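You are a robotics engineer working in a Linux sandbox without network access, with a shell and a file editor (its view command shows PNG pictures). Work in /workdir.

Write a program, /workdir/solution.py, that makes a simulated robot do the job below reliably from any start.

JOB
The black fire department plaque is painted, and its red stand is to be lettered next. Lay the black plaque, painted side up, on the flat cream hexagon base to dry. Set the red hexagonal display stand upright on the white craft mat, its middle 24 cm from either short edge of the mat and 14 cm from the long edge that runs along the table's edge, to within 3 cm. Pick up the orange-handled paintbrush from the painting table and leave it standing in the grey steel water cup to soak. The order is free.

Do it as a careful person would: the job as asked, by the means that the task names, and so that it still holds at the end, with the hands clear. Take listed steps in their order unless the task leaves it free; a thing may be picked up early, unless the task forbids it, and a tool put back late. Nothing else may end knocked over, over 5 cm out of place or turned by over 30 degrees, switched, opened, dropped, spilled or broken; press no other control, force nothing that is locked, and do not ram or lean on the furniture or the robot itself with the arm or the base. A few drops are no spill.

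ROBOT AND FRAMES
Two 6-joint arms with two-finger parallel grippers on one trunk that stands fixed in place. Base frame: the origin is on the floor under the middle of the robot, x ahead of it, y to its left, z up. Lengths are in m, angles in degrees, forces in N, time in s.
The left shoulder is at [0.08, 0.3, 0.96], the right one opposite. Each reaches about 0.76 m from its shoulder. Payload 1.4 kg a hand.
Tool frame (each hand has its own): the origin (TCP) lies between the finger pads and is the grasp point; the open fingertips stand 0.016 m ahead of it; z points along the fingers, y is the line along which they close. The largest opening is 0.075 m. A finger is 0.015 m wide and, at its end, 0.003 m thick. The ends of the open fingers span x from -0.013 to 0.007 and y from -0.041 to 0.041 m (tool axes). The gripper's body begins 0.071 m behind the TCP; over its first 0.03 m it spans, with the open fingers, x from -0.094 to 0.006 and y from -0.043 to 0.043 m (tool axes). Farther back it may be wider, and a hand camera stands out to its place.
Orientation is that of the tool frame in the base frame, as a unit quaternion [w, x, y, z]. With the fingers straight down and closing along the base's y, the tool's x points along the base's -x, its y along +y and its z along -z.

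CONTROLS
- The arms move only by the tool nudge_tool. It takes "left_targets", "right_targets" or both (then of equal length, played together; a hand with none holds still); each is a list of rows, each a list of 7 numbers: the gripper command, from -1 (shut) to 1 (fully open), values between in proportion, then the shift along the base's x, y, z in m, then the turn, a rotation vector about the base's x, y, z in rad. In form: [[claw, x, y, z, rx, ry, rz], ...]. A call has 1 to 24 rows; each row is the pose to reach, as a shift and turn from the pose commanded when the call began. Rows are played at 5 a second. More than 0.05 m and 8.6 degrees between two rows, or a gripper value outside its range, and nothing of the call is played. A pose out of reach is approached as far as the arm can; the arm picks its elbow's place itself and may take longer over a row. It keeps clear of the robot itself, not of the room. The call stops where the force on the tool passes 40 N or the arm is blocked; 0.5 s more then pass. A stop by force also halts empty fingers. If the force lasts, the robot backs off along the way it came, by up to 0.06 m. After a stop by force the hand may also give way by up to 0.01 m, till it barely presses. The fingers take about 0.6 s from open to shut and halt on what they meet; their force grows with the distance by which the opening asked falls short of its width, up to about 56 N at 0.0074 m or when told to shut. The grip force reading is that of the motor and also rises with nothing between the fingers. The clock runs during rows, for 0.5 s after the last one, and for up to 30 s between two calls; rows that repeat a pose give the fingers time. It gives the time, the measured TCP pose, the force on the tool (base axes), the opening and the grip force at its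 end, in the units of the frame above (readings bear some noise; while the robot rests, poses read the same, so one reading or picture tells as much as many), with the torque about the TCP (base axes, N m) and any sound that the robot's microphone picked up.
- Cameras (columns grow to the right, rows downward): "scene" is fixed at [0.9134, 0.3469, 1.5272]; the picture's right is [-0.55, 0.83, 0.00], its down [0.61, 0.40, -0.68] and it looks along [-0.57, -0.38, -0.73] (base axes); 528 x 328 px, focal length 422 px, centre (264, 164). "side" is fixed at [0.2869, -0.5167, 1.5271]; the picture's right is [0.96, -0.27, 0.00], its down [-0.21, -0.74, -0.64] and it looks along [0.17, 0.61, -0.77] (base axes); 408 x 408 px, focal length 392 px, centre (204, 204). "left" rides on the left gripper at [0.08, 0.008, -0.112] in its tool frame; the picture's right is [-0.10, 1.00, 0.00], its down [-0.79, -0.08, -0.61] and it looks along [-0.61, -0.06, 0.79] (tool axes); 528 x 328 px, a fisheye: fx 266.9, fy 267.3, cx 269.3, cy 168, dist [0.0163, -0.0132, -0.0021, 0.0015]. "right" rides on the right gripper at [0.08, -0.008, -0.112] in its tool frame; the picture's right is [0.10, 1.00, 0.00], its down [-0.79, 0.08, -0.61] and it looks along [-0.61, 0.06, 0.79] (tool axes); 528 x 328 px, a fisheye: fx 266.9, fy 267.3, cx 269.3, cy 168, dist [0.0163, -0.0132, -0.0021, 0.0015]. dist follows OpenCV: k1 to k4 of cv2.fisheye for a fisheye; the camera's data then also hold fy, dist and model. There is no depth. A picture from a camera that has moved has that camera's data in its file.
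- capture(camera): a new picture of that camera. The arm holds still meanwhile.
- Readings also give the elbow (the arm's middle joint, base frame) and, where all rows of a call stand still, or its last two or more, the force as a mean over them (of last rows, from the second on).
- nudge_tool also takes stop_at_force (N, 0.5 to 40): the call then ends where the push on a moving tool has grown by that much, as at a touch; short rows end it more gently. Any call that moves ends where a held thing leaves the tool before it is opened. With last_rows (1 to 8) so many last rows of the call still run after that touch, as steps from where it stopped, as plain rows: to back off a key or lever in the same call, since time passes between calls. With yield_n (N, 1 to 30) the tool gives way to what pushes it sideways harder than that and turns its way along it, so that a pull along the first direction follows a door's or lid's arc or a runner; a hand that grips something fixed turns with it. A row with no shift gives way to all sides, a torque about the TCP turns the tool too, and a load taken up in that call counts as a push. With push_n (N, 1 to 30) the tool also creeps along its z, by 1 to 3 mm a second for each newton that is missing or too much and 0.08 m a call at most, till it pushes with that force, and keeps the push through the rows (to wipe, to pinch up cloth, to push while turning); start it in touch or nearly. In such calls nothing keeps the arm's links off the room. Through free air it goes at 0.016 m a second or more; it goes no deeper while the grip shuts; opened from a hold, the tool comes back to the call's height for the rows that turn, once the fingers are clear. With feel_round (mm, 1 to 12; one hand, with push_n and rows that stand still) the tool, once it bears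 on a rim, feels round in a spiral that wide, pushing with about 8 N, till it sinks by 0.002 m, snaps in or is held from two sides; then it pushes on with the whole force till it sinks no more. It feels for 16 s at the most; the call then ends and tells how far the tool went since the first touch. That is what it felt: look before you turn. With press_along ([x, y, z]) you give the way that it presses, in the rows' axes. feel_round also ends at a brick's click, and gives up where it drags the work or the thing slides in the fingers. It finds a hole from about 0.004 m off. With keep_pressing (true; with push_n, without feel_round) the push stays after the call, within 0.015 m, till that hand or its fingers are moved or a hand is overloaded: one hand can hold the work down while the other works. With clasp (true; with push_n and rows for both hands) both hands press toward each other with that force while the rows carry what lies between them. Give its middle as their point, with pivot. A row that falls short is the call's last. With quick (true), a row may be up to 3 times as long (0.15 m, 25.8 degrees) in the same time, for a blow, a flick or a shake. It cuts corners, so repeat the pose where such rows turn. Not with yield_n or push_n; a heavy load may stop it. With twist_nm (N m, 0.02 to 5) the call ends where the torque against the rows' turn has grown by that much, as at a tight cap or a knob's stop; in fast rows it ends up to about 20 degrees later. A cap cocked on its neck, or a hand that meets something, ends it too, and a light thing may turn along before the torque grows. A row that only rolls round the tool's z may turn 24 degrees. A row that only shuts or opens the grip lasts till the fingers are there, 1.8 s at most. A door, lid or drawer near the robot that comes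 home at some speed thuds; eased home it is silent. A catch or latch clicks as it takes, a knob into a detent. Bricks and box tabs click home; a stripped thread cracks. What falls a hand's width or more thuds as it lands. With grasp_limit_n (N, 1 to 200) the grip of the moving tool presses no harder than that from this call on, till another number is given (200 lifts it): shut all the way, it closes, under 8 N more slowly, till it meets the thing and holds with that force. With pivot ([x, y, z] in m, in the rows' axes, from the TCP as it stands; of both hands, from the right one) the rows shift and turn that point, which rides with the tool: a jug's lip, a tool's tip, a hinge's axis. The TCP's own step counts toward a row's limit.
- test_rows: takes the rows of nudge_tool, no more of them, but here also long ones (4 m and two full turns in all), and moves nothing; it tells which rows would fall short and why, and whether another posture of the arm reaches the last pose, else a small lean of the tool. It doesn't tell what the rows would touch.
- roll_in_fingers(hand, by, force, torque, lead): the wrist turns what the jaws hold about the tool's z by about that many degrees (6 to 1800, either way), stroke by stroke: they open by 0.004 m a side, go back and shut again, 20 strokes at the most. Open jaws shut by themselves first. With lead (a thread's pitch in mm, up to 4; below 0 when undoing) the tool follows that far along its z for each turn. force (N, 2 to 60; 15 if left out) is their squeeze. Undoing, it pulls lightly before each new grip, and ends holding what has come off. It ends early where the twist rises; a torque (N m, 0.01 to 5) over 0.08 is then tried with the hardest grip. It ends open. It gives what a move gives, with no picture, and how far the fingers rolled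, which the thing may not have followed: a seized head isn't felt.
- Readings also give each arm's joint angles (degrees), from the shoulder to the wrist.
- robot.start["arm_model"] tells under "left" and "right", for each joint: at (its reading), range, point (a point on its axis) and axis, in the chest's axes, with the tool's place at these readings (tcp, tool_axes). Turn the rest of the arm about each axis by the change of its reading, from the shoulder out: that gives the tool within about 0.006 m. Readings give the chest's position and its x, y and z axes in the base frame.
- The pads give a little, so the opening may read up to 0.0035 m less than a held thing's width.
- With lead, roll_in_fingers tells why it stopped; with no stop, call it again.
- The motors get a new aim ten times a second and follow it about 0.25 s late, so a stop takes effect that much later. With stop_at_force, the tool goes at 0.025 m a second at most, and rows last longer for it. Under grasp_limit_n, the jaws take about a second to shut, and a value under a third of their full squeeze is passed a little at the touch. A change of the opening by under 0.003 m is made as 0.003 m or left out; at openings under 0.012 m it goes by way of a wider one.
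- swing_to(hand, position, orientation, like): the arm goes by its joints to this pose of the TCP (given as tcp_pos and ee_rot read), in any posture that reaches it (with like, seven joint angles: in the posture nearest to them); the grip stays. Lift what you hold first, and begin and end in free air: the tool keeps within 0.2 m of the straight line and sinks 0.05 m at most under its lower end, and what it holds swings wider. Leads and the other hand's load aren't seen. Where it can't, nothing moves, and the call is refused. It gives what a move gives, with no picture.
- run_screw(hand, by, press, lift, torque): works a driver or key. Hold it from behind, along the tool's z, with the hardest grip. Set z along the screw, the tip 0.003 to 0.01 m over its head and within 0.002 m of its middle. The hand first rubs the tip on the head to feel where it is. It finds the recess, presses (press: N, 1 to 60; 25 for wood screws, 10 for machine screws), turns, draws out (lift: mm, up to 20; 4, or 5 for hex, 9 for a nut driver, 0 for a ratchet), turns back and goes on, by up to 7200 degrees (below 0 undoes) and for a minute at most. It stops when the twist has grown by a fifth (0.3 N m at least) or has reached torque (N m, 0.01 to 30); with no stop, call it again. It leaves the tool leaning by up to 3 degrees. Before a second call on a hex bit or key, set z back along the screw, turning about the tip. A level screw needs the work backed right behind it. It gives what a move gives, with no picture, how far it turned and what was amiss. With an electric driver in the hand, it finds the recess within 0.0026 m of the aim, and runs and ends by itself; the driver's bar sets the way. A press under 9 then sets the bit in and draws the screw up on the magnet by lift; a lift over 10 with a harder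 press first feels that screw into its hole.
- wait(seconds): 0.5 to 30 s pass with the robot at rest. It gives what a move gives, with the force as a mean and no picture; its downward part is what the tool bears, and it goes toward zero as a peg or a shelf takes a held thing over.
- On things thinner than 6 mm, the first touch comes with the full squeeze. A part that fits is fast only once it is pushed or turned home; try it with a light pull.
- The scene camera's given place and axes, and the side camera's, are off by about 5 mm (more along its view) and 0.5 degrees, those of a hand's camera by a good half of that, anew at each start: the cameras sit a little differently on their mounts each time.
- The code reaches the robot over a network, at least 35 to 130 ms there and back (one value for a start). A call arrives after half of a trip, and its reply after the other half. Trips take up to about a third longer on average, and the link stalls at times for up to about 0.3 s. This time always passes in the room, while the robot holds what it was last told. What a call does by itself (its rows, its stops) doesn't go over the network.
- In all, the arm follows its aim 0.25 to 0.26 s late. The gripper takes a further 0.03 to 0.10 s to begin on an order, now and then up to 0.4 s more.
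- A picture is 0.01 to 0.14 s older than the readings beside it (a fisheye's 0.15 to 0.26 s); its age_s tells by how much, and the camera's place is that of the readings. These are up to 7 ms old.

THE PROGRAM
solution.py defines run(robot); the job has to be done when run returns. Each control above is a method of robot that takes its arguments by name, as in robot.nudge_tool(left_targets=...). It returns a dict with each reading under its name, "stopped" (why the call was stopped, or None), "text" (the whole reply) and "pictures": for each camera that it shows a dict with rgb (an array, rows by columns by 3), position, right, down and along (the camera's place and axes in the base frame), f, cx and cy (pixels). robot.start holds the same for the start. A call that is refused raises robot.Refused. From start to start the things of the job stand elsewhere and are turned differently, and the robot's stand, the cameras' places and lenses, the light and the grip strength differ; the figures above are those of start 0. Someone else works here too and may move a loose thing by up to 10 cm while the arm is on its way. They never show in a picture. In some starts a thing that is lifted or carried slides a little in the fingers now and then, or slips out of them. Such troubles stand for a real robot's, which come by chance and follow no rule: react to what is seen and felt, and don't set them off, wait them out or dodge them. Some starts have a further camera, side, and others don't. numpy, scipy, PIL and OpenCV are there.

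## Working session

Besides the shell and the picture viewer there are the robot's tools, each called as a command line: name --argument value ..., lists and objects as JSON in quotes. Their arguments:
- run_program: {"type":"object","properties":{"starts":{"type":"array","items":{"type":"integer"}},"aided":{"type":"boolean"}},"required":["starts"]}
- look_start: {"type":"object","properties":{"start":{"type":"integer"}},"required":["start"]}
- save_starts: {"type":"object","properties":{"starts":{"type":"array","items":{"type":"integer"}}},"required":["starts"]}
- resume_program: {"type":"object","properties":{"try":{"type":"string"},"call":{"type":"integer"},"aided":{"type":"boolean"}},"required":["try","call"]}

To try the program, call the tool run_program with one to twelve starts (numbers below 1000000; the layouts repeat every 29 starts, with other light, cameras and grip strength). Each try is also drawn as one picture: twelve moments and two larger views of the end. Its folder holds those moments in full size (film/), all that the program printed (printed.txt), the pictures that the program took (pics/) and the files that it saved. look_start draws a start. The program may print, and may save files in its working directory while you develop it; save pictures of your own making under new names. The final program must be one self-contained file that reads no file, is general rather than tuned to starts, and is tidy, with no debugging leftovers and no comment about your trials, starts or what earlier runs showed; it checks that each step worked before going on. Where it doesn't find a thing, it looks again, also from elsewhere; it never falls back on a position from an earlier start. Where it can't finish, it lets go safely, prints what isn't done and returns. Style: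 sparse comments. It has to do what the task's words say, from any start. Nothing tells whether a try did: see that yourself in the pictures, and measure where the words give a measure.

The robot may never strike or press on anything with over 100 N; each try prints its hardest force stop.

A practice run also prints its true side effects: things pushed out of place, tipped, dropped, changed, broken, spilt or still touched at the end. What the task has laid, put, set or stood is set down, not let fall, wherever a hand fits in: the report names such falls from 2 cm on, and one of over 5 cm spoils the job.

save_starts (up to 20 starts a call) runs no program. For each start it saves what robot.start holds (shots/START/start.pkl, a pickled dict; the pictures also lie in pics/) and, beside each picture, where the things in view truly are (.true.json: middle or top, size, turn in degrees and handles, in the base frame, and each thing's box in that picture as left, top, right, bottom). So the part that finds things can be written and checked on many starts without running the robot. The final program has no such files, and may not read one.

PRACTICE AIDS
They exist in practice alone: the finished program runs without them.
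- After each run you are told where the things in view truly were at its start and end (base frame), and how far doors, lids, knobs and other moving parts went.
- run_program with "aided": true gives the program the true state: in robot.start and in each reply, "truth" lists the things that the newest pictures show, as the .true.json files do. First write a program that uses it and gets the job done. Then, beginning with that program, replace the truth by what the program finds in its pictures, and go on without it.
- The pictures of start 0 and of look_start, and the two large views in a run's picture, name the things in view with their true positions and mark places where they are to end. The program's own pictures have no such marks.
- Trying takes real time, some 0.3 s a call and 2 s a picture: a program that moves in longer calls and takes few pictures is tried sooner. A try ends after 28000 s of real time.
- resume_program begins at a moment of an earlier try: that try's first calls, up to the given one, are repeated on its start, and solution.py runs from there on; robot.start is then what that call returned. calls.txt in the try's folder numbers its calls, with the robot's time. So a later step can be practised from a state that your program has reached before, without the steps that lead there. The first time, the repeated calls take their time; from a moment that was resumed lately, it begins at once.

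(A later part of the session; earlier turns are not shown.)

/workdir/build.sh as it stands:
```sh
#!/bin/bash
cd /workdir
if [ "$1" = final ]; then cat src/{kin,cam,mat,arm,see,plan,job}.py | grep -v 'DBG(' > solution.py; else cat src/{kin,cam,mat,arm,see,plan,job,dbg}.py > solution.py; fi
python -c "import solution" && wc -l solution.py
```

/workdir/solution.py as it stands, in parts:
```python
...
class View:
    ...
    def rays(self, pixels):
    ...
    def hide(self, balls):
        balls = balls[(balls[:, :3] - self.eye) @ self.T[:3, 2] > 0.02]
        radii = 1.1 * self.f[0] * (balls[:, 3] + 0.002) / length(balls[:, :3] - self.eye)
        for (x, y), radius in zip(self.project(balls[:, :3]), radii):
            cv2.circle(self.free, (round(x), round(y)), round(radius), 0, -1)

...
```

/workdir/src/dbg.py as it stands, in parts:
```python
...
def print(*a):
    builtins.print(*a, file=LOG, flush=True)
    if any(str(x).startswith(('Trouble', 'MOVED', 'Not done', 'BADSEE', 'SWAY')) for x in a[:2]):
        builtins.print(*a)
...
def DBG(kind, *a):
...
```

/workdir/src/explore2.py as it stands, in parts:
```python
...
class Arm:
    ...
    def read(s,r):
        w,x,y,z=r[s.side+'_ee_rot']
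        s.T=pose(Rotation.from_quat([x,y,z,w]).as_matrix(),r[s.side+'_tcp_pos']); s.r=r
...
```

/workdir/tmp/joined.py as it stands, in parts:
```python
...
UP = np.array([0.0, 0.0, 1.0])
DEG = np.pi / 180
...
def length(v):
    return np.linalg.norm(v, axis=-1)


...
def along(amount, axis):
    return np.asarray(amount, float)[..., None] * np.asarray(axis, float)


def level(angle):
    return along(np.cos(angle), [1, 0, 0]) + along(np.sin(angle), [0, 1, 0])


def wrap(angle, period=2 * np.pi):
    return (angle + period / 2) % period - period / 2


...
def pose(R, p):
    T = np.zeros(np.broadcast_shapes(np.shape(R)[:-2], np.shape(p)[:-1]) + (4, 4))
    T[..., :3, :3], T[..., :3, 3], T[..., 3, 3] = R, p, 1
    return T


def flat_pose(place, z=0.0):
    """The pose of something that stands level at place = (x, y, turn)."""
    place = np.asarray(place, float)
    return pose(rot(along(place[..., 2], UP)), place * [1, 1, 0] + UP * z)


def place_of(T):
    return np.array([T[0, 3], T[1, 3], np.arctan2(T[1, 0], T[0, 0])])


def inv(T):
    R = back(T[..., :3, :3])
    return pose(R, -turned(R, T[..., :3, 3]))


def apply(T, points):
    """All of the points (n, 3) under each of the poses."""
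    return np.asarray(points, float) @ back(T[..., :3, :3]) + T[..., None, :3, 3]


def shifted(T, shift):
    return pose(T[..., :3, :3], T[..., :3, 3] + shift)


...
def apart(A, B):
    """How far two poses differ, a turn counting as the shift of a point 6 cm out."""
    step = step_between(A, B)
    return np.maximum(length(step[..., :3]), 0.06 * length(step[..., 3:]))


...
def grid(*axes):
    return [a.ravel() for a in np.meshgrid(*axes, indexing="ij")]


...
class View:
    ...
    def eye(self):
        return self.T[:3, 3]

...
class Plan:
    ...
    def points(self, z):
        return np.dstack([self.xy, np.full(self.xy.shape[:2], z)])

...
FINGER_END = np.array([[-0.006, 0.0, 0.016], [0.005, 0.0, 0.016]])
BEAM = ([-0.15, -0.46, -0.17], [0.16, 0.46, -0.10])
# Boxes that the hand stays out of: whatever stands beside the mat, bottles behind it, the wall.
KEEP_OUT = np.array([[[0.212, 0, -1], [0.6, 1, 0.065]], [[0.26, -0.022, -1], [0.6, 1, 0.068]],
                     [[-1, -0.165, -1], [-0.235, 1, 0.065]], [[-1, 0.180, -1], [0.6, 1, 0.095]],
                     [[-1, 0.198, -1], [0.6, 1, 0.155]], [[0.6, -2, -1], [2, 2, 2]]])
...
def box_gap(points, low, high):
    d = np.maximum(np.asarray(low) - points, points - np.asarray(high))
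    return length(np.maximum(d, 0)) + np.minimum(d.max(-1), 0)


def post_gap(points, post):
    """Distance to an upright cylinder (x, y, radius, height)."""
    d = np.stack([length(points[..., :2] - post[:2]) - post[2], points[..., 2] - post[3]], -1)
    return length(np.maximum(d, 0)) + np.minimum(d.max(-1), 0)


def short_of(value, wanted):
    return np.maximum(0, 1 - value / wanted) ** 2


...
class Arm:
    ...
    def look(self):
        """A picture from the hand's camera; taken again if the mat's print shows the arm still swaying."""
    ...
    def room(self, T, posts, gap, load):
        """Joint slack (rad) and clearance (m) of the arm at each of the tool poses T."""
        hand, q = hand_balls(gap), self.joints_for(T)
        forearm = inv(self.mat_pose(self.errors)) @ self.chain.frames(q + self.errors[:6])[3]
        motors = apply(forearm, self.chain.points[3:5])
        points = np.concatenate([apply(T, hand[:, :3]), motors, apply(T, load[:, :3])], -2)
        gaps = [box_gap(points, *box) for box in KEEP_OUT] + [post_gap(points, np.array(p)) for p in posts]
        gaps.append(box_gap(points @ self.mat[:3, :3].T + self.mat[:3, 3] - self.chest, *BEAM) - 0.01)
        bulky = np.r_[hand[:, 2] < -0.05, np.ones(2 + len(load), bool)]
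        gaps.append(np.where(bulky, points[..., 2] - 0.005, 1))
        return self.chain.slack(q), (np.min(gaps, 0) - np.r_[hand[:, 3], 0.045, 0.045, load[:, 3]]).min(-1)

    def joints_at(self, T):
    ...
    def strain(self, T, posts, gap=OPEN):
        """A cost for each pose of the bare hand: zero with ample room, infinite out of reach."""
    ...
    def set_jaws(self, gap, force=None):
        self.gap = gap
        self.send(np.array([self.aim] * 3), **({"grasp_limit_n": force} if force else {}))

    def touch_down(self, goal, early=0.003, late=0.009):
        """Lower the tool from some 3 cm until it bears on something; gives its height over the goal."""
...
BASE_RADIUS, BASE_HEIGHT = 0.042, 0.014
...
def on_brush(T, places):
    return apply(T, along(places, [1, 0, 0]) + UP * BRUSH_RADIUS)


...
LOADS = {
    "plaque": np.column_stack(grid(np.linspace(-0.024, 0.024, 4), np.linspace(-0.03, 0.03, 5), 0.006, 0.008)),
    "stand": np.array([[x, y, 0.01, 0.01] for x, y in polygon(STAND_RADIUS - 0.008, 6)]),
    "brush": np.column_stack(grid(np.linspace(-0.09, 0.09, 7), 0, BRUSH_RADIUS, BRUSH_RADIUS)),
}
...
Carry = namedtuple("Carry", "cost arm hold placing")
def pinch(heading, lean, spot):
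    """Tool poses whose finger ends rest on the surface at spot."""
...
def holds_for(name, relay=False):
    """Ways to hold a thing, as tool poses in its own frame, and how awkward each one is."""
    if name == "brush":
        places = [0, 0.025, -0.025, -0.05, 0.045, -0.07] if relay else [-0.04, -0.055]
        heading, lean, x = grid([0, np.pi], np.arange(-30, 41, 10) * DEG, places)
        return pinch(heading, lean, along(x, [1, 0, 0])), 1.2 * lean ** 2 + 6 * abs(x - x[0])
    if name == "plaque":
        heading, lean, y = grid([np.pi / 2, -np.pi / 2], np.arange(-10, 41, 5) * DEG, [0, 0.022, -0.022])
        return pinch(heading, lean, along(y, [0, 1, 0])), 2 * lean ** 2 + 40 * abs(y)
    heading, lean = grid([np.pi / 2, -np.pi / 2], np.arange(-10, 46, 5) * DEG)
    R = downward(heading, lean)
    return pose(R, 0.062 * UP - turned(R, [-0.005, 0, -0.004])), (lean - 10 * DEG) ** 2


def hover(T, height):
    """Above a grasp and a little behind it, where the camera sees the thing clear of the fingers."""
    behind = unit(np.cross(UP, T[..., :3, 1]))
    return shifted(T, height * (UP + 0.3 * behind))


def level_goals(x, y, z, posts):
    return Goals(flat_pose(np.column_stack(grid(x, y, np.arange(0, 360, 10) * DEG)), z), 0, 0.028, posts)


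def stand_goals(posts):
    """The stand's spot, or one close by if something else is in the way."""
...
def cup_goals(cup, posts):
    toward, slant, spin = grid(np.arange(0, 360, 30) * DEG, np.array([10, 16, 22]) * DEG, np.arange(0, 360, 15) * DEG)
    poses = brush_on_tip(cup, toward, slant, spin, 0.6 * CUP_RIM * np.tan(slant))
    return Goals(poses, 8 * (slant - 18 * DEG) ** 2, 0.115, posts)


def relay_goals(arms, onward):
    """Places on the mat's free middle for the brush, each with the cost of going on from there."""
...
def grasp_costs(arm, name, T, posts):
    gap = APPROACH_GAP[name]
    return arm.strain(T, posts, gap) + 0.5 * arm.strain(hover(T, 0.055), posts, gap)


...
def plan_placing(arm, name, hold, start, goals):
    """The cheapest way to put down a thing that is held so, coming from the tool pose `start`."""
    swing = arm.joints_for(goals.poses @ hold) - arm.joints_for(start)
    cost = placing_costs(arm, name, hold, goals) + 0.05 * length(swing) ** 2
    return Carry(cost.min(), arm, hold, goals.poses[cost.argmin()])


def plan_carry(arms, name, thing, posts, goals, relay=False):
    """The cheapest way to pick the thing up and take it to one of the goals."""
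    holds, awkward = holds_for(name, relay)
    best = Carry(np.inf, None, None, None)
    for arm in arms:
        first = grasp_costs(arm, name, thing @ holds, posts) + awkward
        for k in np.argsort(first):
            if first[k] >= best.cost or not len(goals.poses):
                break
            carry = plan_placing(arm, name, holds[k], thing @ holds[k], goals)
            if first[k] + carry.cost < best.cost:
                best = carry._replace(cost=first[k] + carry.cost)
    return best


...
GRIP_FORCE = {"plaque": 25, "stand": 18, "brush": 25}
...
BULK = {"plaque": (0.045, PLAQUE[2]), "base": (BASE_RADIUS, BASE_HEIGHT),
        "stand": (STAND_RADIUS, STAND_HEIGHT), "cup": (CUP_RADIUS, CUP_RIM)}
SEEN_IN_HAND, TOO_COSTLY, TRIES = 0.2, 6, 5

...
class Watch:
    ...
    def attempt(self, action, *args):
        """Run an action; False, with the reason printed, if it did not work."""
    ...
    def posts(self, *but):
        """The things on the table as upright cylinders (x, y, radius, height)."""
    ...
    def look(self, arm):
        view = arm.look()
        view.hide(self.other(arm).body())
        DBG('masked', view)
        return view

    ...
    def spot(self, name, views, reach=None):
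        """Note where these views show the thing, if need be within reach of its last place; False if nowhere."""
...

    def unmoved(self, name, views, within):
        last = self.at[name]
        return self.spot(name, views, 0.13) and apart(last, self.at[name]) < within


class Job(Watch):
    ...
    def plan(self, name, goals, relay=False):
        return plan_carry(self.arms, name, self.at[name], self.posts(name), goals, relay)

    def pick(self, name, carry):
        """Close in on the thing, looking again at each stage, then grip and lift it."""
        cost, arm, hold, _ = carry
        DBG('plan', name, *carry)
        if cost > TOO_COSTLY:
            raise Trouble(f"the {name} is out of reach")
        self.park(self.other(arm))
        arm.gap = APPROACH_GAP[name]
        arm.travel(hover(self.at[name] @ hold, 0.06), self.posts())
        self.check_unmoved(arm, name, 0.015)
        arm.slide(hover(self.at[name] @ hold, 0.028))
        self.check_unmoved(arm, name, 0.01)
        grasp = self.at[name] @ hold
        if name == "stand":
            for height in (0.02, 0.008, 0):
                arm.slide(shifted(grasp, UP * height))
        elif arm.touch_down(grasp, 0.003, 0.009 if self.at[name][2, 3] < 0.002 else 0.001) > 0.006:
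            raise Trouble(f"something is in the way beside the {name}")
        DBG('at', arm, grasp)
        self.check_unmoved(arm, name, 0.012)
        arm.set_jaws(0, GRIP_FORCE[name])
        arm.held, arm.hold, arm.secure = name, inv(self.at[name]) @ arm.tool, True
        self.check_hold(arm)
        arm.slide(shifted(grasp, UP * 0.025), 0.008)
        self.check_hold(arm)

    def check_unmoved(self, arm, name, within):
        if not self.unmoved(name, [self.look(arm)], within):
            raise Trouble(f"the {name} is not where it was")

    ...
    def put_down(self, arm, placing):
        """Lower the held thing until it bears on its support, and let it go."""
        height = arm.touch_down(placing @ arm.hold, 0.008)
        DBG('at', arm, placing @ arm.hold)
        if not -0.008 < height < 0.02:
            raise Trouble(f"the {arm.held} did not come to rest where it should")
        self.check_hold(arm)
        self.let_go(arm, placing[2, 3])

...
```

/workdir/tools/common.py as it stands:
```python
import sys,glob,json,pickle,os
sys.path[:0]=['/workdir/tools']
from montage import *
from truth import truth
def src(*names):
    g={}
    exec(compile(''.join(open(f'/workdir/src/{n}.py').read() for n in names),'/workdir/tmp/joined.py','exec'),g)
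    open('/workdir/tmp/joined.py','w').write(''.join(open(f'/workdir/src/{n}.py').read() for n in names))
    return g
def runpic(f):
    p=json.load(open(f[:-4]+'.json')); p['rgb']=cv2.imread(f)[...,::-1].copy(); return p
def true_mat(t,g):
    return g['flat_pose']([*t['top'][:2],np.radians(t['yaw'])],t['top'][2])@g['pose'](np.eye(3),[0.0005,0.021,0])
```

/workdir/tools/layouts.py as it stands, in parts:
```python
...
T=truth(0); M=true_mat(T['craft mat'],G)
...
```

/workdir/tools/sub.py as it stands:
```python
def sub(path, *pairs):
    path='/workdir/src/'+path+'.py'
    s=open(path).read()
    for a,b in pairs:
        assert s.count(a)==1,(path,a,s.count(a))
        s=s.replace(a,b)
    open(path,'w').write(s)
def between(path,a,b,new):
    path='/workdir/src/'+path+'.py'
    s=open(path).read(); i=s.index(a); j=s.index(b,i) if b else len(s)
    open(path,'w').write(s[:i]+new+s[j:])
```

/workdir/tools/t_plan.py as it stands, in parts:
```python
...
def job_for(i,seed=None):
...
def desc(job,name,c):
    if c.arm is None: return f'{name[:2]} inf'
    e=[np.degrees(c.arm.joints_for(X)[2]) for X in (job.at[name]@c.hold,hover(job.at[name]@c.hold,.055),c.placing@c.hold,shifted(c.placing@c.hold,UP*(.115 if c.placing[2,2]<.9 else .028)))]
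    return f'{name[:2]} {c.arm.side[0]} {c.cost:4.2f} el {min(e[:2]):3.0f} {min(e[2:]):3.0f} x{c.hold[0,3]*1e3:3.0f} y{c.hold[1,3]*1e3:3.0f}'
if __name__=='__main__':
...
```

```bash
cd /workdir && awk '/PLAN stand/{f=1} f' runs/019_start40/log.txt | awk '/PLAN brush/{f=1} f' | grep -v 'way up\|spot cup\|look#' | cut -c1-165 | head -44; python tools/summ.py 019 | grep -v Trouble | cut -c1-200
```

```text
[230 273s] PLAN brush 5.17 right lean 20 B to [105. -60.   0.]
[233 282s] spot brush v103/1 0.42 (true 0.42 other 0.29) err [-1.6  2.5  0.5 -0.2]  
        marks [ 34.4 -34.4]
[235 284s] spot brush v104/1 0.29 (true 0.29 other 0.30) err [-0.7 -0.4  0.5  0.2]  
        marks [-6.8  6.8]
[237 287s] down -0.3 0.8 14.9 lag 10.2 10.2
[238 288s] down 0.3 -0.7 8.8 lag 9.0 10.2
[239 289s] down -0.6 -1.2 -0.2 lag 4.8 10.2
[240 290s] down -0.7 0.8 -0.6 lag 8.4 10.2
[241 291s] down 0.4 0.6 -0.8 lag 12.2 10.2
[242 292s] send r 2 [ 1.1  1.8 15.9  0.5 -0.2 -0. ] [-5.8, -5.0, 4.7] None {}
[242 292s] down -0.6 0.8 -1.1 lag 15.9 10.2
[242 292s] at goal [-0.6  0.8 -1.1 -0.2  0.   0.3]
[243 292s] spot brush v105/1 0.02 (true 0.02 other 0.03) err [-0.2  0.6  0.5  0.1] UNSEEN 
Trouble: the brush is not where it was
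[248 296s] spot brush v108/3 0.47 (true 0.47 other 0.32) err [-0.9 -1.9  0.5 -0.6]  
        marks [ 53.7 -53.5]
[252 299s] PLAN brush 5.1 right lean 40 B to [105. -30.   0.]
[254 303s] spot brush v112/1 0.43 (true 0.44 other 0.34) err [-0.6 -1.2  0.5 -0.4]  
        marks [ 11.3 -11.3]
[255 304s] send r 5 [ 6.   1.  26.7  1.1 -1.9 -0.8] [-5.0, -4.4, 5.1] None {}
      truth: cup now [188.3 -98.1 -34.   50.   10. ] was [ 188.3 -106.6  -34.    45.     0. ]
[256 304s] spot brush v113/1 0.43 (true 0.43 other 0.32) err [-0.6 -1.2  0.5 -0.2]  
        marks [0. 0.]
[256 304s] down 2.0 -0.8 49.8 lag 26.7 12.0
Trouble: something is in the way beside the brush
      truth: cup now [ 187.6 -103.   -35.    45.     0. ] was [188.3 -98.1 -34.   50.   10. ]
[261 308s] spot brush v116/3 0.48 (true 0.48 other 0.31) err [-0.5 -2.2  0.5 -0.5]  
        marks [ 58.3 -58.7]
[265 311s] PLAN brush 5.2 right lean 20 B to [105. -60.   0.]
[267 315s] spot brush v120/1 0.35 (true 0.35 other 0.36) err [-1.6 -1.3  0.5 -0.5]  
        marks [ 3.7 -3.7]
[269 317s] spot brush v121/1 0.24 (true 0.24 other 0.25) err [-2.5 -1.8  0.5 -1.6]  
        marks [-10.7  10.7]
[271 320s] down -0.3 0.3 13.0 lag 7.4 7.4
[272 321s] down -0.1 -0.4 5.9 lag 5.8 7.4
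[273 322s] down -0.5 -2.5 -0.7 lag 7.6 7.4
[274 323s] down -1.0 -2.3 -0.8 lag 11.5 7.4
[275 324s] send r 2 [ 1.2  0.4 15.3  0.3 -0.3  0.2] [1.9, 2.2, 4.3] None {}
[275 324s] down -0.5 -2.5 -1.0 lag 15.3 7.4
[275 324s] at goal [-0.5 -2.5 -1.  -0.4  0.  -0. ]
[276 324s] spot brush v122/1 0.02 (true 0.02 other 0.02) err [-4.3  0.4  0.5 -1.8] UNSEEN 
Trouble: the brush is not where it was
[281 328s] spot brush v125/3 0.46 (true 0.47 other 0.31) err [-0.7 -4.1  0.5 -0.7]  
019_start32 pla 0.44/0.32/2 bas 0.18/0.09/1 sta 0.35/0.12/2 cup 0.46/0.25/7 bru 0.36/0.38/4 | | z -0 -0 1 0 -0 -2 -2 -3 -1
      MOVED brush during brush 104 [-36.1 -41.7  17.    0.    0. ]
      [121 169s] INHAND brush v40 0.25 seen-true [-2.2 -8.5  1.2] exp-true [ 1.3 -3.3  7.5] tilt true 96.0 seen 95.6 exp 94.8
      MOVED stand during stand 165 [18.4 -9.9 -2.   0.   0. ]
019_start40 pla 0.45/0.29/3 bas 0.29/0.13/2 sta 0.36/0.12/2 cup 0.46/0.31/4 bru 0.02/0.39/5 | brr3.19 brr3.38 brr3.94 brr4.29 brr4.72 stl1.62 stl1.05 brr5.17 brr5.1 brr5.2 brr5.15 brr5.24 | z 0 -0 -0 
      MOVED plaque during plaque 36 [22.6 65.1  0.   0.   0. ]
      MOVED stand during stand 173 [ 104.7 -152.7  -30.     0.     0. ]
      [173 206s] INHAND stand v83 0.21 seen-true [-1.   1.3 29. ] exp-true [ 5.  -1.8 29. ] tilt true 0.0 seen 0.3 exp 0.3
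      MOVED stand during stand 190 [-96.9 147.8  31.    0.    0. ]
      [243 292s] spot brush v105/1 0.02 (true 0.02 other 0.03) err [-0.2  0.6  0.5  0.1] UNSEEN 
      [276 324s] spot brush v122/1 0.02 (true 0.02 other 0.02) err [-4.3  0.4  0.5 -1.8] UNSEEN 
      [295 342s] spot brush v131/1 0.02 (true 0.02 other 0.03) err [-0.3  3.4  0.5 -2.7] UNSEEN 
      [308 354s] spot brush v139/1 0.19 (true 0.19 other 0.20) err [-1.3 -1.   0.5 -0.2] UNSEEN 
      Not done: standing the brush in the cup
019_start49 pla 0.42/0.29/3 bas 0.26/0.10/2 sta 0.33/0.13/2 cup 0.38/0.23/4 bru 0.40/0.33/3 | | z 0 -0 -1 1 -1 -0
      [93 130s] INHAND brush v37 0.19 seen-true [-2.1 -1.2  5.6] exp-true [-0.3 -5.7  4.7] tilt true 89.0 seen 88.8 exp 90.2
019_start54 pla 0.44/0.27/3 bas 0.30/0.13/2 sta 0.32/0.12/3 cup 0.23/0.28/9 bru 0.41/0.38/4 | | z -0 0 -1 0 -1 3 -0 -0
      MOVED brush during brush 99 [-141.4  -89.1   75.     0.     0. ]
      [126 166s] spot cup v43/3 0.23 (true 0.23 other 0.17) err [ 6.6 -5.8 -0.   0. ] UNSEEN 
019_start55 pla 0.46/0.33/2 bas 0.27/0.15/3 sta 0.34/0.13/3 cup 0.26/0.31/4 bru 0.40/0.36/3 | | z -0 0 1 1 1 -14 -0 -0
      MOVED brush during brush 106 [-142.1  -12.    63.     0.     0. ]
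      [122 168s] INHAND brush v43 0.25 seen-true [  6.8  -5.9 -11.7] exp-true [3.7 0.8 3. ] tilt true 68.0 seen 67.6 exp 68.5
019_start57 pla 0.44/0.29/2 bas 0.29/0.14/4 sta 0.33/0.12/2 cup 0.17/0.22/4 bru 0.44/0.37/3 | | z -0 -1 -1 1 0 -6 -1 1
      MOVED brush during brush 101 [-112.4  -44.5   52.     0.     0. ]
      [131 180s] spot cup v43/3 0.17 (true 0.17 other 0.21) err [-1.1 -0.9 -0.   0. ] UNSEEN 
```

```bash
cd /workdir && PYTHONPATH=tools python - <<'E'
from sub import *
sub('arm',
('''def short_of(value, wanted):''','''def gap_to_all(points, posts):
    return np.min([box_gap(points, *box) for box in KEEP_OUT] + [post_gap(points, np.array(p)) for p in posts], 0)


def short_of(value, wanted):'''),
('''        gaps = [box_gap(points, *box) for box in KEEP_OUT] + [post_gap(points, np.array(p)) for p in posts]
        gaps.append(box_gap(points @ self.mat[:3, :3].T + self.mat[:3, 3] - self.chest, *BEAM) - 0.01)
        bulky = np.r_[hand[:, 2] < -0.05, np.ones(2 + len(load), bool)]
        gaps.append(np.where(bulky, points[..., 2] - 0.005, 1))
''','''        bulky = np.r_[hand[:, 2] < -0.05, np.ones(2 + len(load), bool)]
        gaps = [gap_to_all(points, posts), np.where(bulky, points[..., 2] - 0.005, 1),
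                box_gap(points @ self.mat[:3, :3].T + self.mat[:3, 3] - self.chest, *BEAM) - 0.01]
'''),
('[[0.212, 0, -1], [0.6, 1, 0.065]]','[[0.212, 0, -1], [0.6, 1, 0.056]]'))
sub('plan',
('''        places = [0, 0.025, -0.025, -0.05, 0.045, -0.07] if relay else [-0.04, -0.055]
        heading, lean, x = grid([0, np.pi], np.arange(-30, 41, 10) * DEG, places)
        return pinch(heading, lean, along(x, [1, 0, 0])), 1.2 * lean ** 2 + 6 * abs(x - x[0])
''','''        places = [0, 0.025, -0.025, -0.05, 0.045, -0.07] if relay else [-0.04, -0.055]
        skews = np.array([0, -13, 13, -25, 25] if relay else [0]) * DEG
        heading, skew, lean, x = grid([0, np.pi], skews, np.arange(-30, 41, 10) * DEG, places)
        return pinch(heading + skew, lean, along(x, [1, 0, 0])), 1.2 * lean ** 2 + 6 * abs(x - x[0]) + 1.5 * abs(skew)
'''),
('''def hover(T, height):''','''def squared(thing, tool):
    """The thing's pose once the closing jaws have turned it square to themselves."""
    jaws = (inv(thing) @ tool)[..., :3, 1]
    pivot = pose(np.eye(3), apply(tool, FINGER_END).mean(-2))
    return pivot @ flat_pose(along(wrap(np.arctan2(jaws[..., 1], jaws[..., 0]), np.pi / 2), UP)) @ inv(pivot) @ thing


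def hover(T, height):'''),
('''    return arm.strain(T, posts, gap) + 0.5 * arm.strain(hover(T, 0.055), posts, gap)
''','''    cost = arm.strain(T, posts, gap)
    some = np.isfinite(cost)
    cost[some] += 0.7 * np.maximum(*(arm.strain(hover(T[some], height), posts, gap) for height in (0.028, 0.055)))
    return cost
'''),
('''    holds, awkward = holds_for(name, relay)
    best = Carry(np.inf, None, None, None)
    for arm in arms:
        first = grasp_costs(arm, name, thing @ holds, posts) + awkward
''','''    holds, awkward = holds_for(name, relay)
    grasps = thing @ holds
    gripped = squared(thing, grasps)
    swept = gap_to_all(apply(gripped, LOADS[name][:, :3]), posts).min(-1)
    awkward = awkward + 6 * short_of(swept, 0.015) * (apart(thing, gripped) > 0.005)
    best = Carry(np.inf, None, None, None)
    for arm in arms:
        first = grasp_costs(arm, name, grasps, posts) + awkward
'''),
('''            carry = plan_placing(arm, name, holds[k], thing @ holds[k], goals)
''','''            carry = plan_placing(arm, name, inv(gripped[k]) @ grasps[k], grasps[k], goals)
'''),
('best = carry._replace(cost=first[k] + carry.cost)','best = carry._replace(cost=first[k] + carry.cost, hold=holds[k])'))
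sub('job',
('''
    def unmoved(self, name, views, within):
        last = self.at[name]
        return self.spot(name, views, 0.13) and apart(last, self.at[name]) < within
''',''),
('''        self.check_unmoved(arm, name, 0.01)
''','''        self.check_unmoved(arm, name, 0.01, name == "brush")
'''),
('''        self.check_unmoved(arm, name, 0.012)
        arm.set_jaws(0, GRIP_FORCE[name])
''','''        self.check_unmoved(arm, name, 0.012, name == "brush")
        arm.set_jaws(0, GRIP_FORCE[name])
        self.at[name] = squared(self.at[name], arm.tool)
'''),
('''    def check_unmoved(self, arm, name, within):
        if not self.unmoved(name, [self.look(arm)], within):
''','''    def check_unmoved(self, arm, name, within, may_be_hidden=False):
        last = self.at[name]
        seen = self.spot(name, [self.look(arm)], 0.13)
        if not (seen or may_be_hidden) or apart(last, self.at[name]) > within:
'''),
('''        height = arm.touch_down(placing @ arm.hold, 0.008)
        DBG('at', arm, placing @ arm.hold)
        if not -0.008 < height < 0.02:
''','''        goal = placing @ arm.hold
        self.attempt(arm.touch_down, goal, 0.008)
        DBG('at', arm, goal)
        if not -0.008 < (arm.tool - goal)[2, 3] < HANGS_LOWER[arm.held]:
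'''),
('''SEEN_IN_HAND, TOO_COSTLY''','''HANGS_LOWER = {"plaque": 0.02, "stand": 0.04, "brush": 0.02}
SEEN_IN_HAND, TOO_COSTLY'''))
E
./build.sh && sed -i "s/y{c.hold\[1,3\]\*1e3:3.0f}'/y{c.hold[1,3]*1e3:3.0f} sk{np.degrees(wrap(np.arctan2(c.hold[1,1],c.hold[0,1]),np.pi\/2)):3.0f} cl{min(c.arm.room(hover(job.at[name]@c.hold,h),job.posts(name),APPROACH_GAP[name],NO_LOAD)[1] for h in (0,.028,.055))*1e3:3.0f}'/" tools/t_plan.py && python tools/t_plan.py 'range(29)' 2>&1 | sed -E 's/ el +[0-9]+ +[0-9]+//g; s/ x +-?0 y +-?[0-9]+ sk +-?0//g' | cut -c1-170
```

```text
1749 solution.py
 0 pl l 0.09 cl 52 | st l 0.21 cl 23 | br l 0.32 x-41 y  0 sk -0 cl 35 0s
 1 pl l 0.89 cl 37 | st l 0.24 cl 26 | br r 0.43 x-57 y  0 sk  0 cl 24 0s
 2 pl l 0.23 cl 53 | st l 0.20 cl 27 | br r 0.63 x-45 y  0 sk  0 cl 49 0s
 3 pl l 0.09 cl 49 | st l 0.21 cl 28 | br inf | relay br l 0.51 x 46 y  0 sk  0 cl 19 1s
 4 pl l 0.27 cl 40 | st l 0.21 cl 23 | br r 0.21 x-38 y -0 sk -0 cl 27 0s
 5 pl l 0.41 cl 51 | st l 0.13 cl 26 | br r 0.67 x-45 y  0 sk  0 cl 49 0s
 6 pl l 0.07 cl 49 | st l 0.23 cl 23 | br l 0.20 x-41 y  0 sk -0 cl 31 0s
 7 pl l 0.13 cl 26 | st l 0.23 cl 23 | br l 0.25 x-41 y  0 sk -0 cl 46 0s
 8 pl l 0.06 cl 46 | st l 0.21 cl 23 | br r 0.49 x-42 y  0 sk  0 cl 52 0s
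 9 pl l 0.47 cl 51 | st l 0.22 cl 23 | br r 0.53 x-38 y -0 sk -0 cl 52 0s
10 pl l 0.08 cl 29 | st l 0.21 cl 23 | br l 0.28 x-40 y -0 sk -0 cl 52 0s
11 pl l 0.35 cl 34 | st l 2.31 cl  3 | br inf | relay br r 1.65 x-18 y -3 sk-25 cl 17 1s
12 pl l 0.60 cl 49 | st l 0.20 cl 26 | br r 0.25 x-38 y -0 sk -0 cl 28 0s
13 pl l 0.60 cl 47 | st l 0.13 cl 26 | br r 0.26 x-38 y -0 sk -0 cl 53 0s
14 pl l 0.28 cl 52 | st l 0.21 cl 28 | br r 5.94 x-41 y  0 sk -0 cl-12 | relay br l 0.34 x 27 y -0 sk -0 cl 39 1s
15 pl l 0.60 cl 49 | st l 0.21 cl 23 | br r 0.51 x-42 y  0 sk  0 cl 52 0s
16 pl l 0.08 cl 49 | st l 0.23 cl 23 | br l 5.41 x-38 y -0 sk -0 cl-11 | relay br l 0.19 x  2 y -0 sk -0 cl 22 1s
17 pl l 0.03 cl 52 | st l 0.20 cl 26 | br r 0.28 x-42 y  0 sk  0 cl 45 0s
18 pl l 0.31 cl 52 | st l 0.22 cl 23 | br l 0.43 x-41 y  0 sk -0 cl 26 0s
19 pl l 0.05 cl 52 | st l 2.04 cl  4 | br l 0.19 x-41 y  0 sk -0 cl 46 0s
20 pl l 0.42 cl 51 | st l 0.22 cl 23 | br r 0.79 x-60 y  0 sk  0 cl 21 0s
21 pl l 0.72 cl 23 | st l 0.20 cl 28 | br r 0.46 x-38 y -0 sk -0 cl 28 0s
22 pl l 0.22 cl 41 | st l 0.21 cl 23 | br r 2.08 x-50 y -0 sk -0 cl 21 | relay br l 0.08 cl 23 1s
23 pl l 0.63 cl 15 | st l 0.21 cl 23 | br r 5.94 x-41 y  0 sk -0 cl-12 | relay br l 0.34 x 27 y -0 sk -0 cl 39 1s
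24 pl l 0.13 cl 47 | st l 0.21 cl 23 | br r 0.28 x-42 y  0 sk  0 cl 53 0s
25 pl l 0.49 cl 51 | st l 0.22 cl 23 | br r 9.56 x-48 y -0 sk -0 cl -4 | relay br r 0.55 x 47 y -0 sk -0 cl 33 1s
26 pl l 0.68 cl 32 | st l 0.21 cl 23 | br r 1.58 x-38 y -0 sk -0 cl  9 | relay br r 0.20 x  2 y -0 sk -0 cl 26 1s
27 pl l 0.03 cl 33 | st l 0.21 cl 23 | br l 0.21 x-41 y  0 sk -0 cl 46 0s
28 pl l 0.73 cl 29 | st l 0.20 cl 26 | br r 1.90 x-50 y -0 sk -0 cl 26 | relay br r 0.22 x  2 y -0 sk -0 cl 31 1s
```

run_program --starts '[40,69,45]' --aided true

```text
start 40: the program ran to its end; ended at 236 s after 182 calls; force stops 0; side effects: none; picture: runs/020_start40/film.png
truly, at the start (base frame, m): black plaque middle [0.362, 0.0, 0.764], turned 54.0 degrees; bare hexagon base middle [0.523, 0.127, 0.769], turned -45.0 degrees; red display stand middle [0.406, 0.278, 0.799], turned 45.0 degrees; craft mat top [0.375, 0.092, 0.762], turned -45.0 degrees; round brush middle [0.545, 0.023, 0.766], turned -129.0 degrees; steel water cup middle [0.441, -0.11, 0.807], turned -77.0 degrees; monkey bust middle [0.462, 0.379, 0.806], turned -45.0 degrees; crumpled paper towel middle [0.318, 0.326, 0.772], its own corners [[0.335, 0.304, 0.77], [0.342, 0.338, 0.769], [0.3, 0.346, 0.764], [0.295, 0.316, 0.769]], 57% lying open; used paper towel middle [0.364, 0.39, 0.772], its own corners [[0.397, 0.382, 0.767], [0.369, 0.421, 0.773], [0.339, 0.408, 0.763], [0.353, 0.362, 0.766]], 71% lying open; black bottle cap middle [0.427, 0.395, 0.766], turned -45.0 degrees; bottle cap middle [0.551, 0.316, 0.831], turned -129.0 degrees; explorer figure middle [0.519, 0.361, 0.791], turned -45.0 degrees; thinner bottle middle [0.551, 0.316, 0.794], turned -129.0 degrees; tape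 scrap middle [0.495, -0.202, 0.762], its own corners [[0.483, -0.219, 0.76], [0.516, -0.196, 0.762], [0.507, -0.184, 0.762], [0.474, -0.207, 0.76]], 100% lying open; rescue worker figure middle [0.431, 0.454, 0.792], turned -45.0 degrees; paint palette middle [0.28, 0.209, 0.767], turned -24.0 degrees
truly, at the end (base frame, m): black plaque middle [0.523, 0.129, 0.778], turned 135.0 degrees; bare hexagon base middle [0.523, 0.127, 0.769], turned -45.0 degrees; red display stand middle [0.371, 0.091, 0.799], turned 13.0 degrees; craft mat top [0.375, 0.092, 0.762], turned -45.0 degrees; round brush middle [0.461, -0.105, 0.838], turned -162.0 degrees; steel water cup middle [0.441, -0.11, 0.807], turned -77.0 degrees; crumpled paper towel middle [0.318, 0.326, 0.772], its own corners [[0.335, 0.304, 0.77], [0.342, 0.338, 0.769], [0.3, 0.346, 0.764], [0.295, 0.316, 0.769]], 57% lying open; paint palette middle [0.28, 0.209, 0.767], turned -24.0 degrees; used paper towel middle [0.364, 0.39, 0.772], its own corners [[0.397, 0.382, 0.767], [0.369, 0.421, 0.773], [0.339, 0.408, 0.763], [0.353, 0.362, 0.766]], 71% lying open; monkey bust middle [0.462, 0.379, 0.806], turned -45.0 degrees; black bottle cap middle [0.427, 0.395, 0.766], turned -45.0 degrees; rescue worker figure middle [0.431, 0.454, 0.792], turned -45.0 degrees; bottle cap middle [0.551, 0.316, 0.831], turned -129.0 degrees; nozzle cap middle [0.58, 0.238, 0.891], turned -100.0 degrees; tape scrap middle [0.495, -0.202, 0.762], its own corners [[0.483, -0.219, 0.76], [0.516, -0.196, 0.762], [0.507, -0.184, 0.762], [0.474, -0.207, 0.76]], 100% lying open; explorer figure middle [0.519, 0.361, 0.791], turned -45.0 degrees
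MOVED brush during brush 102 [-166.9  -45.3  -15.     0.     0. ]

start 69: the program ran to its end; ended at 254 s after 191 calls; force stops 0; side effects: none; picture: runs/020_start69/film.png
truly, at the start (base frame, m): black plaque middle [0.362, 0.0, 0.764], turned 54.0 degrees; bare hexagon base middle [0.523, 0.127, 0.769], turned -45.0 degrees; red display stand middle [0.406, 0.278, 0.799], turned 45.0 degrees; craft mat top [0.375, 0.092, 0.762], turned -45.0 degrees; round brush middle [0.545, 0.023, 0.766], turned -129.0 degrees; steel water cup middle [0.441, -0.11, 0.807], turned -77.0 degrees; monkey bust middle [0.462, 0.379, 0.806], turned -45.0 degrees; crumpled paper towel middle [0.318, 0.326, 0.772], its own corners [[0.335, 0.304, 0.77], [0.342, 0.338, 0.769], [0.3, 0.346, 0.764], [0.295, 0.316, 0.769]], 57% lying open; used paper towel middle [0.364, 0.39, 0.772], its own corners [[0.397, 0.382, 0.767], [0.369, 0.421, 0.773], [0.339, 0.408, 0.763], [0.353, 0.362, 0.766]], 71% lying open; black bottle cap middle [0.427, 0.395, 0.766], turned -45.0 degrees; bottle cap middle [0.551, 0.316, 0.831], turned -129.0 degrees; explorer figure middle [0.519, 0.361, 0.791], turned -45.0 degrees; thinner bottle middle [0.551, 0.316, 0.794], turned -129.0 degrees; tape scrap middle [0.495, -0.202, 0.762], its own corners [[0.483, -0.219, 0.76], [0.516, -0.196, 0.762], [0.507, -0.184, 0.762], [0.474, -0.207, 0.76]], 100% lying open; rescue worker figure middle [0.431, 0.454, 0.792], turned -45.0 degrees; paint palette middle [0.28, 0.209, 0.767], turned -24.0 degrees
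truly, at the end (base frame, m): black plaque middle [0.521, 0.129, 0.778], turned 15.0 degrees; bare hexagon base middle [0.525, 0.128, 0.769], turned -45.0 degrees; red display stand middle [0.373, 0.091, 0.799], turned 14.0 degrees; craft mat top [0.375, 0.092, 0.762], turned -45.0 degrees; round brush middle [0.461, -0.115, 0.838], turned 161.0 degrees; steel water cup middle [0.441, -0.11, 0.807], turned -77.0 degrees; crumpled paper towel middle [0.318, 0.326, 0.772], its own corners [[0.335, 0.304, 0.77], [0.342, 0.338, 0.769], [0.3, 0.346, 0.764], [0.295, 0.316, 0.769]], 57% lying open; paint palette middle [0.28, 0.209, 0.767], turned -24.0 degrees; used paper towel middle [0.364, 0.39, 0.772], its own corners [[0.397, 0.382, 0.767], [0.369, 0.421, 0.773], [0.339, 0.408, 0.763], [0.353, 0.362, 0.766]], 71% lying open; monkey bust middle [0.462, 0.379, 0.806], turned -45.0 degrees; black bottle cap middle [0.427, 0.395, 0.766], turned -45.0 degrees; rescue worker figure middle [0.431, 0.454, 0.792], turned -45.0 degrees; bottle cap middle [0.551, 0.316, 0.831], turned -129.0 degrees; nozzle cap middle [0.58, 0.238, 0.891], turned -100.0 degrees; explorer figure middle [0.519, 0.361, 0.791], turned -45.0 degrees; tape scrap middle [0.495, -0.202, 0.762], its own corners [[0.483, -0.219, 0.76], [0.516, -0.196, 0.762], [0.507, -0.184, 0.762], [0.474, -0.207, 0.76]], 100% lying open
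MOVED plaque during plaque 36 [31.8 84.1 -1.   0.   0. ]
BADSEE [36 54s] spot plaque v17/1 0.46 (true 0.00 other 0.25) err [ -2.1 -10.8  -0.    1.5]  
Trouble: the plaque is not where it was
MOVED brush during brush 113 [-166.2  -43.1  -16.     0.     0. ]

start 45: the program ran to its end; ended at 263 s after 195 calls; force stops 0; side effects: none; picture: runs/020_start45/film.png
truly, at the start (base frame, m): black plaque middle [0.313, 0.083, 0.764], turned -7.0 degrees; bare hexagon base middle [0.488, 0.163, 0.769], turned -45.0 degrees; red display stand middle [0.395, 0.293, 0.799], turned -36.0 degrees; craft mat top [0.339, 0.127, 0.762], turned -45.0 degrees; round brush middle [0.478, 0.041, 0.766], turned 100.0 degrees; steel water cup middle [0.563, -0.229, 0.805], turned -126.0 degrees; bottle cap middle [0.516, 0.351, 0.831], turned -129.0 degrees; monkey bust middle [0.427, 0.414, 0.806], turned -45.0 degrees; nozzle cap middle [0.544, 0.274, 0.891], turned -100.0 degrees; thinner bottle middle [0.516, 0.351, 0.794], turned -129.0 degrees; water squeeze bottle middle [0.544, 0.274, 0.819], turned -100.0 degrees; bottle cap middle [0.54, 0.232, 0.824], turned -133.0 degrees; crumpled paper towel middle [0.283, 0.361, 0.772], its own corners [[0.3, 0.34, 0.77], [0.306, 0.373, 0.769], [0.264, 0.382, 0.764], [0.259, 0.352, 0.769]], 57% lying open; explorer figure middle [0.484, 0.396, 0.791], turned -45.0 degrees; black bottle cap middle [0.392, 0.431, 0.766], turned -45.0 degrees; used paper towel middle [0.329, 0.426, 0.772], its own corners [[0.362, 0.417, 0.767], [0.333, 0.456, 0.773], [0.304, 0.443, 0.763], [0.318, 0.397, 0.766]], 71% lying open
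truly, at the end (base frame, m): black plaque middle [0.488, 0.168, 0.778], turned 8.0 degrees; bare hexagon base middle [0.483, 0.162, 0.769], turned -45.0 degrees; red display stand middle [0.338, 0.126, 0.799], turned -46.0 degrees; craft mat top [0.339, 0.127, 0.762], turned -45.0 degrees; round brush middle [0.564, -0.25, 0.836], turned 82.0 degrees; steel water cup middle [0.563, -0.229, 0.805], turned -127.0 degrees; crumpled paper towel middle [0.283, 0.361, 0.772], its own corners [[0.3, 0.34, 0.77], [0.306, 0.373, 0.769], [0.264, 0.382, 0.764], [0.259, 0.352, 0.769]], 57% lying open; paint palette middle [0.244, 0.244, 0.767], turned -24.0 degrees; used paper towel middle [0.329, 0.426, 0.772], its own corners [[0.362, 0.417, 0.767], [0.333, 0.456, 0.773], [0.304, 0.443, 0.763], [0.318, 0.397, 0.766]], 71% lying open; monkey bust middle [0.427, 0.414, 0.806], turned -45.0 degrees; black bottle cap middle [0.392, 0.431, 0.766], turned -45.0 degrees; nozzle cap middle [0.544, 0.274, 0.891], turned -100.0 degrees; bottle cap middle [0.516, 0.351, 0.831], turned -129.0 degrees; rescue worker figure middle [0.396, 0.49, 0.792], turned -45.0 degrees; explorer figure middle [0.484, 0.396, 0.791], turned -45.0 degrees; thinner bottle middle [0.516, 0.351, 0.794], turned -129.0 degrees
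MOVED brush during brush 100 [-18.4 -75.  -25.    0.    0. ]
MOVED stand during stand 147 [ 43.1 -81.3   1.    0.    0. ]
Trouble: the stand is not where it was
```

```bash
cd /workdir && python tools/summ.py 020 | cut -c1-200; grep -h 'MOVED' runs/0{09,10,12,13,16,18,19,20}*/log.txt | grep 'during' | awk '$5<40 || $2=="cup" || $2=="base"' | cut -c1-80 | head -30; nproc; cat > tools/t_moved.py <<'E'
import sys; args=sys.argv[1:]; sys.argv=['x','[]']
exec(open('/workdir/tools/t_plan.py').read().split("if __name__")[0])
from multiprocessing import Pool
CL=[[-0.15,-0.005,0.075,0.01],[0.24,0.039,0.024,0.05],[0.294,0.016,0.023,0.06],[-0.206,0.104,0.035,0.02],[0.067,0.195,0.013,0.06],[0.282,0.185,0.025,0.1]]
def one(a):
    i,name,seed=a; job=job_for(i); rng=np.random.default_rng(seed*100+i)
    if name not in('plaque','base'): job.at['plaque']=shifted(job.at['base'],UP*0.014)
    for _ in range(200):
        T=shifted(job.at[name],level(rng.uniform(0,6.28))*rng.uniform(0.05,0.1))
        pts,r=(apply(T,LOADS['brush'][:,:3]),0.005) if name=='brush' else (T[None,:3,3],BULK[name][0])
        if name=='brush': pts=on_brush(T,np.linspace(-.09,.09,19))
        g=min(length(pts[:,:2]-p[:2]).min()-p[2]-r for p in map(np.array,job.posts(name)+CL))
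        if g>0.01 and pts[:,1].min()-r>-0.165 and pts[:,1].max()+r<0.18: break
    else: return None
    job.at[name]=T
    if name in('plaque','base'): c=job.plan('plaque',level_goals(*job.at['base'][:2,3],BASE_HEIGHT,job.posts('plaque','base')))
    elif name=='stand':
        del job.at['brush']; c=job.plan('stand',stand_goals(job.posts('stand')))
    else:
        g=cup_goals(job.at['cup'],job.posts('brush')); c=job.plan('brush',g)
        if c.cost>1.2:
            r=job.plan('brush',relay_goals(job.arms,g),True)
            if r.cost<c.cost+0.5: c=r
    return i,c.cost,place_of(T)*[1e3,1e3,57.3]
for name in args:
    with Pool(4) as p: R=[r for r in p.map(one,[(i,name,s) for i in range(29) for s in range(4)]) if r]
    c=np.array([r[1] for r in R]); print(name,len(R),'>2:',(c>2).sum(),'>3.5:',(c>3.5).sum(),'>6:',(c>6).sum())
    print('   ',' '.join(f'{i}:{c:.1f}@{p[0]:.0f},{p[1]:.0f},{p[2]:.0f}' for i,c,p in R if c>3.5))
E
OMP_NUM_THREADS=1 python tools/t_moved.py plaque stand base brush cup
```

```text
020_start40 pla 0.49/0.29/2 bas 0.30/0.15/2 sta 0.38/0.14/2 cup 0.44/0.28/3 bru 0.43/0.40/4 | brr1.67 stl2.24 | z 0 0 1 1 -1 -3 -2 0
      MOVED brush during brush 102 [-166.9  -45.3  -15.     0.     0. ]
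020_start45 pla 0.38/0.32/3 bas 0.21/0.18/4 sta 0.19/0.14/15 cup 0.44/0.24/6 bru 0.30/0.37/5 | | z -1 -0 -1 2 0 -10 -3 0
      MOVED brush during brush 100 [-18.4 -75.  -25.    0.    0. ]
      MOVED stand during stand 147 [ 43.1 -81.3   1.    0.    0. ]
      [147 206s] spot stand v50/1 0.19 (true 0.18 other 0.08) err [14.8  2.8 -0.  -5.8] UNSEEN 
      Trouble: the stand is not where it was
020_start69 pla 0.46/0.34/11 bas 0.23/0.12/2 sta 0.38/0.12/2 cup 0.43/0.24/3 bru 0.44/0.39/4 | brr1.63 stl2.15 | z 1 0 -0 1 -1 -0 -0 2
      MOVED plaque during plaque 36 [31.8 84.1 -1.   0.   0. ]
      BADSEE [36 54s] spot plaque v17/1 0.46 (true 0.00 other 0.25) err [ -2.1 -10.8  -0.    1.5]  
      Trouble: the plaque is not where it was
      MOVED brush during brush 113 [-166.2  -43.1  -16.     0.     0. ]
MOVED plaque during plaque 37 [57.3 43.1  1.   0.   0. ]
MOVED plaque during plaque 34 [ 49.5 -35.4   1.    0.    0. ]
MOVED plaque during plaque 36 [49.5 58.   0.   0.   0. ]
MOVED plaque during plaque 30 [22.6 96.2  1.   0.   0. ]
MOVED plaque during plaque 33 [ 0. 58. -2.  0.  0.]
MOVED plaque during plaque 34 [-36.8 -82.    0.    0.    0. ]
MOVED base during plaque 283 [11.3 22.6  2.   0.   0. ]
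MOVED plaque during plaque 36 [-25.5 -84.9   0.    0.    0. ]
MOVED plaque during plaque 36 [22.6 65.1  0.   0.   0. ]
MOVED plaque during plaque 36 [31.8 84.1 -1.   0.   0. ]
2
plaque 116 >2: 1 >3.5: 0 >6: 0
    
stand 96 >2: 0 >3.5: 0 >6: 0
    
base 116 >2: 2 >3.5: 2 >6: 0
    26:4.0@212,116,-170 26:3.7@188,134,-170
brush 114 >2: 3 >3.5: 2 >6: 1
    3:5.9@192,85,-97 25:6.3@191,64,-95
cup 116 >2: 2 >3.5: 0 >6: 0
    
```

```bash
cd /workdir && cp -r src old/src_v020 && ./build.sh final && python - <<'E'
import ast,re,collections
s=open('solution.py').read(); t=ast.parse(s)
print('long',[i+1 for i,l in enumerate(s.split('\n')) if len(l)>120], 'DBG' in s, 'open(' in s, 'truth' in s)
words=collections.Counter(re.findall(r'\w+',s))
defs=[n.name for n in ast.walk(t) if isinstance(n,(ast.FunctionDef,ast.ClassDef))]+[x.id for n in t.body if isinstance(n,ast.Assign) for x in ast.walk(n.targets[0]) if isinstance(x,ast.Name)]
print('used once',[d for d in defs if words[d]<2])
for f in ast.walk(t):
    if isinstance(f,ast.FunctionDef):
        st={n.id for n in ast.walk(f) if isinstance(n,ast.Name) and isinstance(n.ctx,ast.Store)}|{a.arg for a in f.args.args}
        ld={n.id for n in ast.walk(f) if isinstance(n,ast.Name) and isinstance(n.ctx,ast.Load)}
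        if st-ld-{'_','self'}: print(f.name,st-ld-{'_','self'})
print(len(re.findall(r'\n\n\n\n',s)), 'triple blanks')
print('\n'.join(l for l in s.split('\n') if l.strip().startswith('#') or '  #' in l))
E
python -m pyflakes solution.py 2>&1 | head
```

```text
1567 solution.py
long [] False False False
used once ['run', 'rays']
paint_cues {'spread'}
bristle_cues {'spread'}
0 triple blanks
# ---------------------------------------------------------------- geometry
# ---------------------------------------------------------------- pictures
# ---------------------------------------------------------------- the mat
# ---------------------------------------------------------------- room for the hand
# Boxes that the hand stays out of: whatever stands beside the mat, bottles behind it, the wall.
    # Joint offsets, the mat's shift and turn, the camera's shift and turn on its mount.
# ---------------------------------------------------------------- finding the things
# Points on top of the low things, on which a dropped plaque may come to lie.
# How a thing is recognised: its cues, the turn after which its outline repeats, the search's step in turn,
# cues for its way round, the score that counts as seen, and a bonus for being where it was.
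# ---------------------------------------------------------------- grasps and placings
# Poses to put a thing at, a cost for each, the height of the way in, and what stands about there.
# ---------------------------------------------------------------- the job
# First looks of each hand: target, turn aside, and whether the fingers are to show against the mat.
python3.13: No module named pyflakes
```

```bash
cd /workdir && PYTHONPATH=tools python - <<'E'
from sub import *
between('cam','    def rays(self, pixels):','    def hide(self, balls):','')
E
./build.sh final && cp solution.py old/final_a.py && md5sum solution.py
```

```text
1557 solution.py
5cbe0984ff8109497f4477030011fac2  solution.py
```

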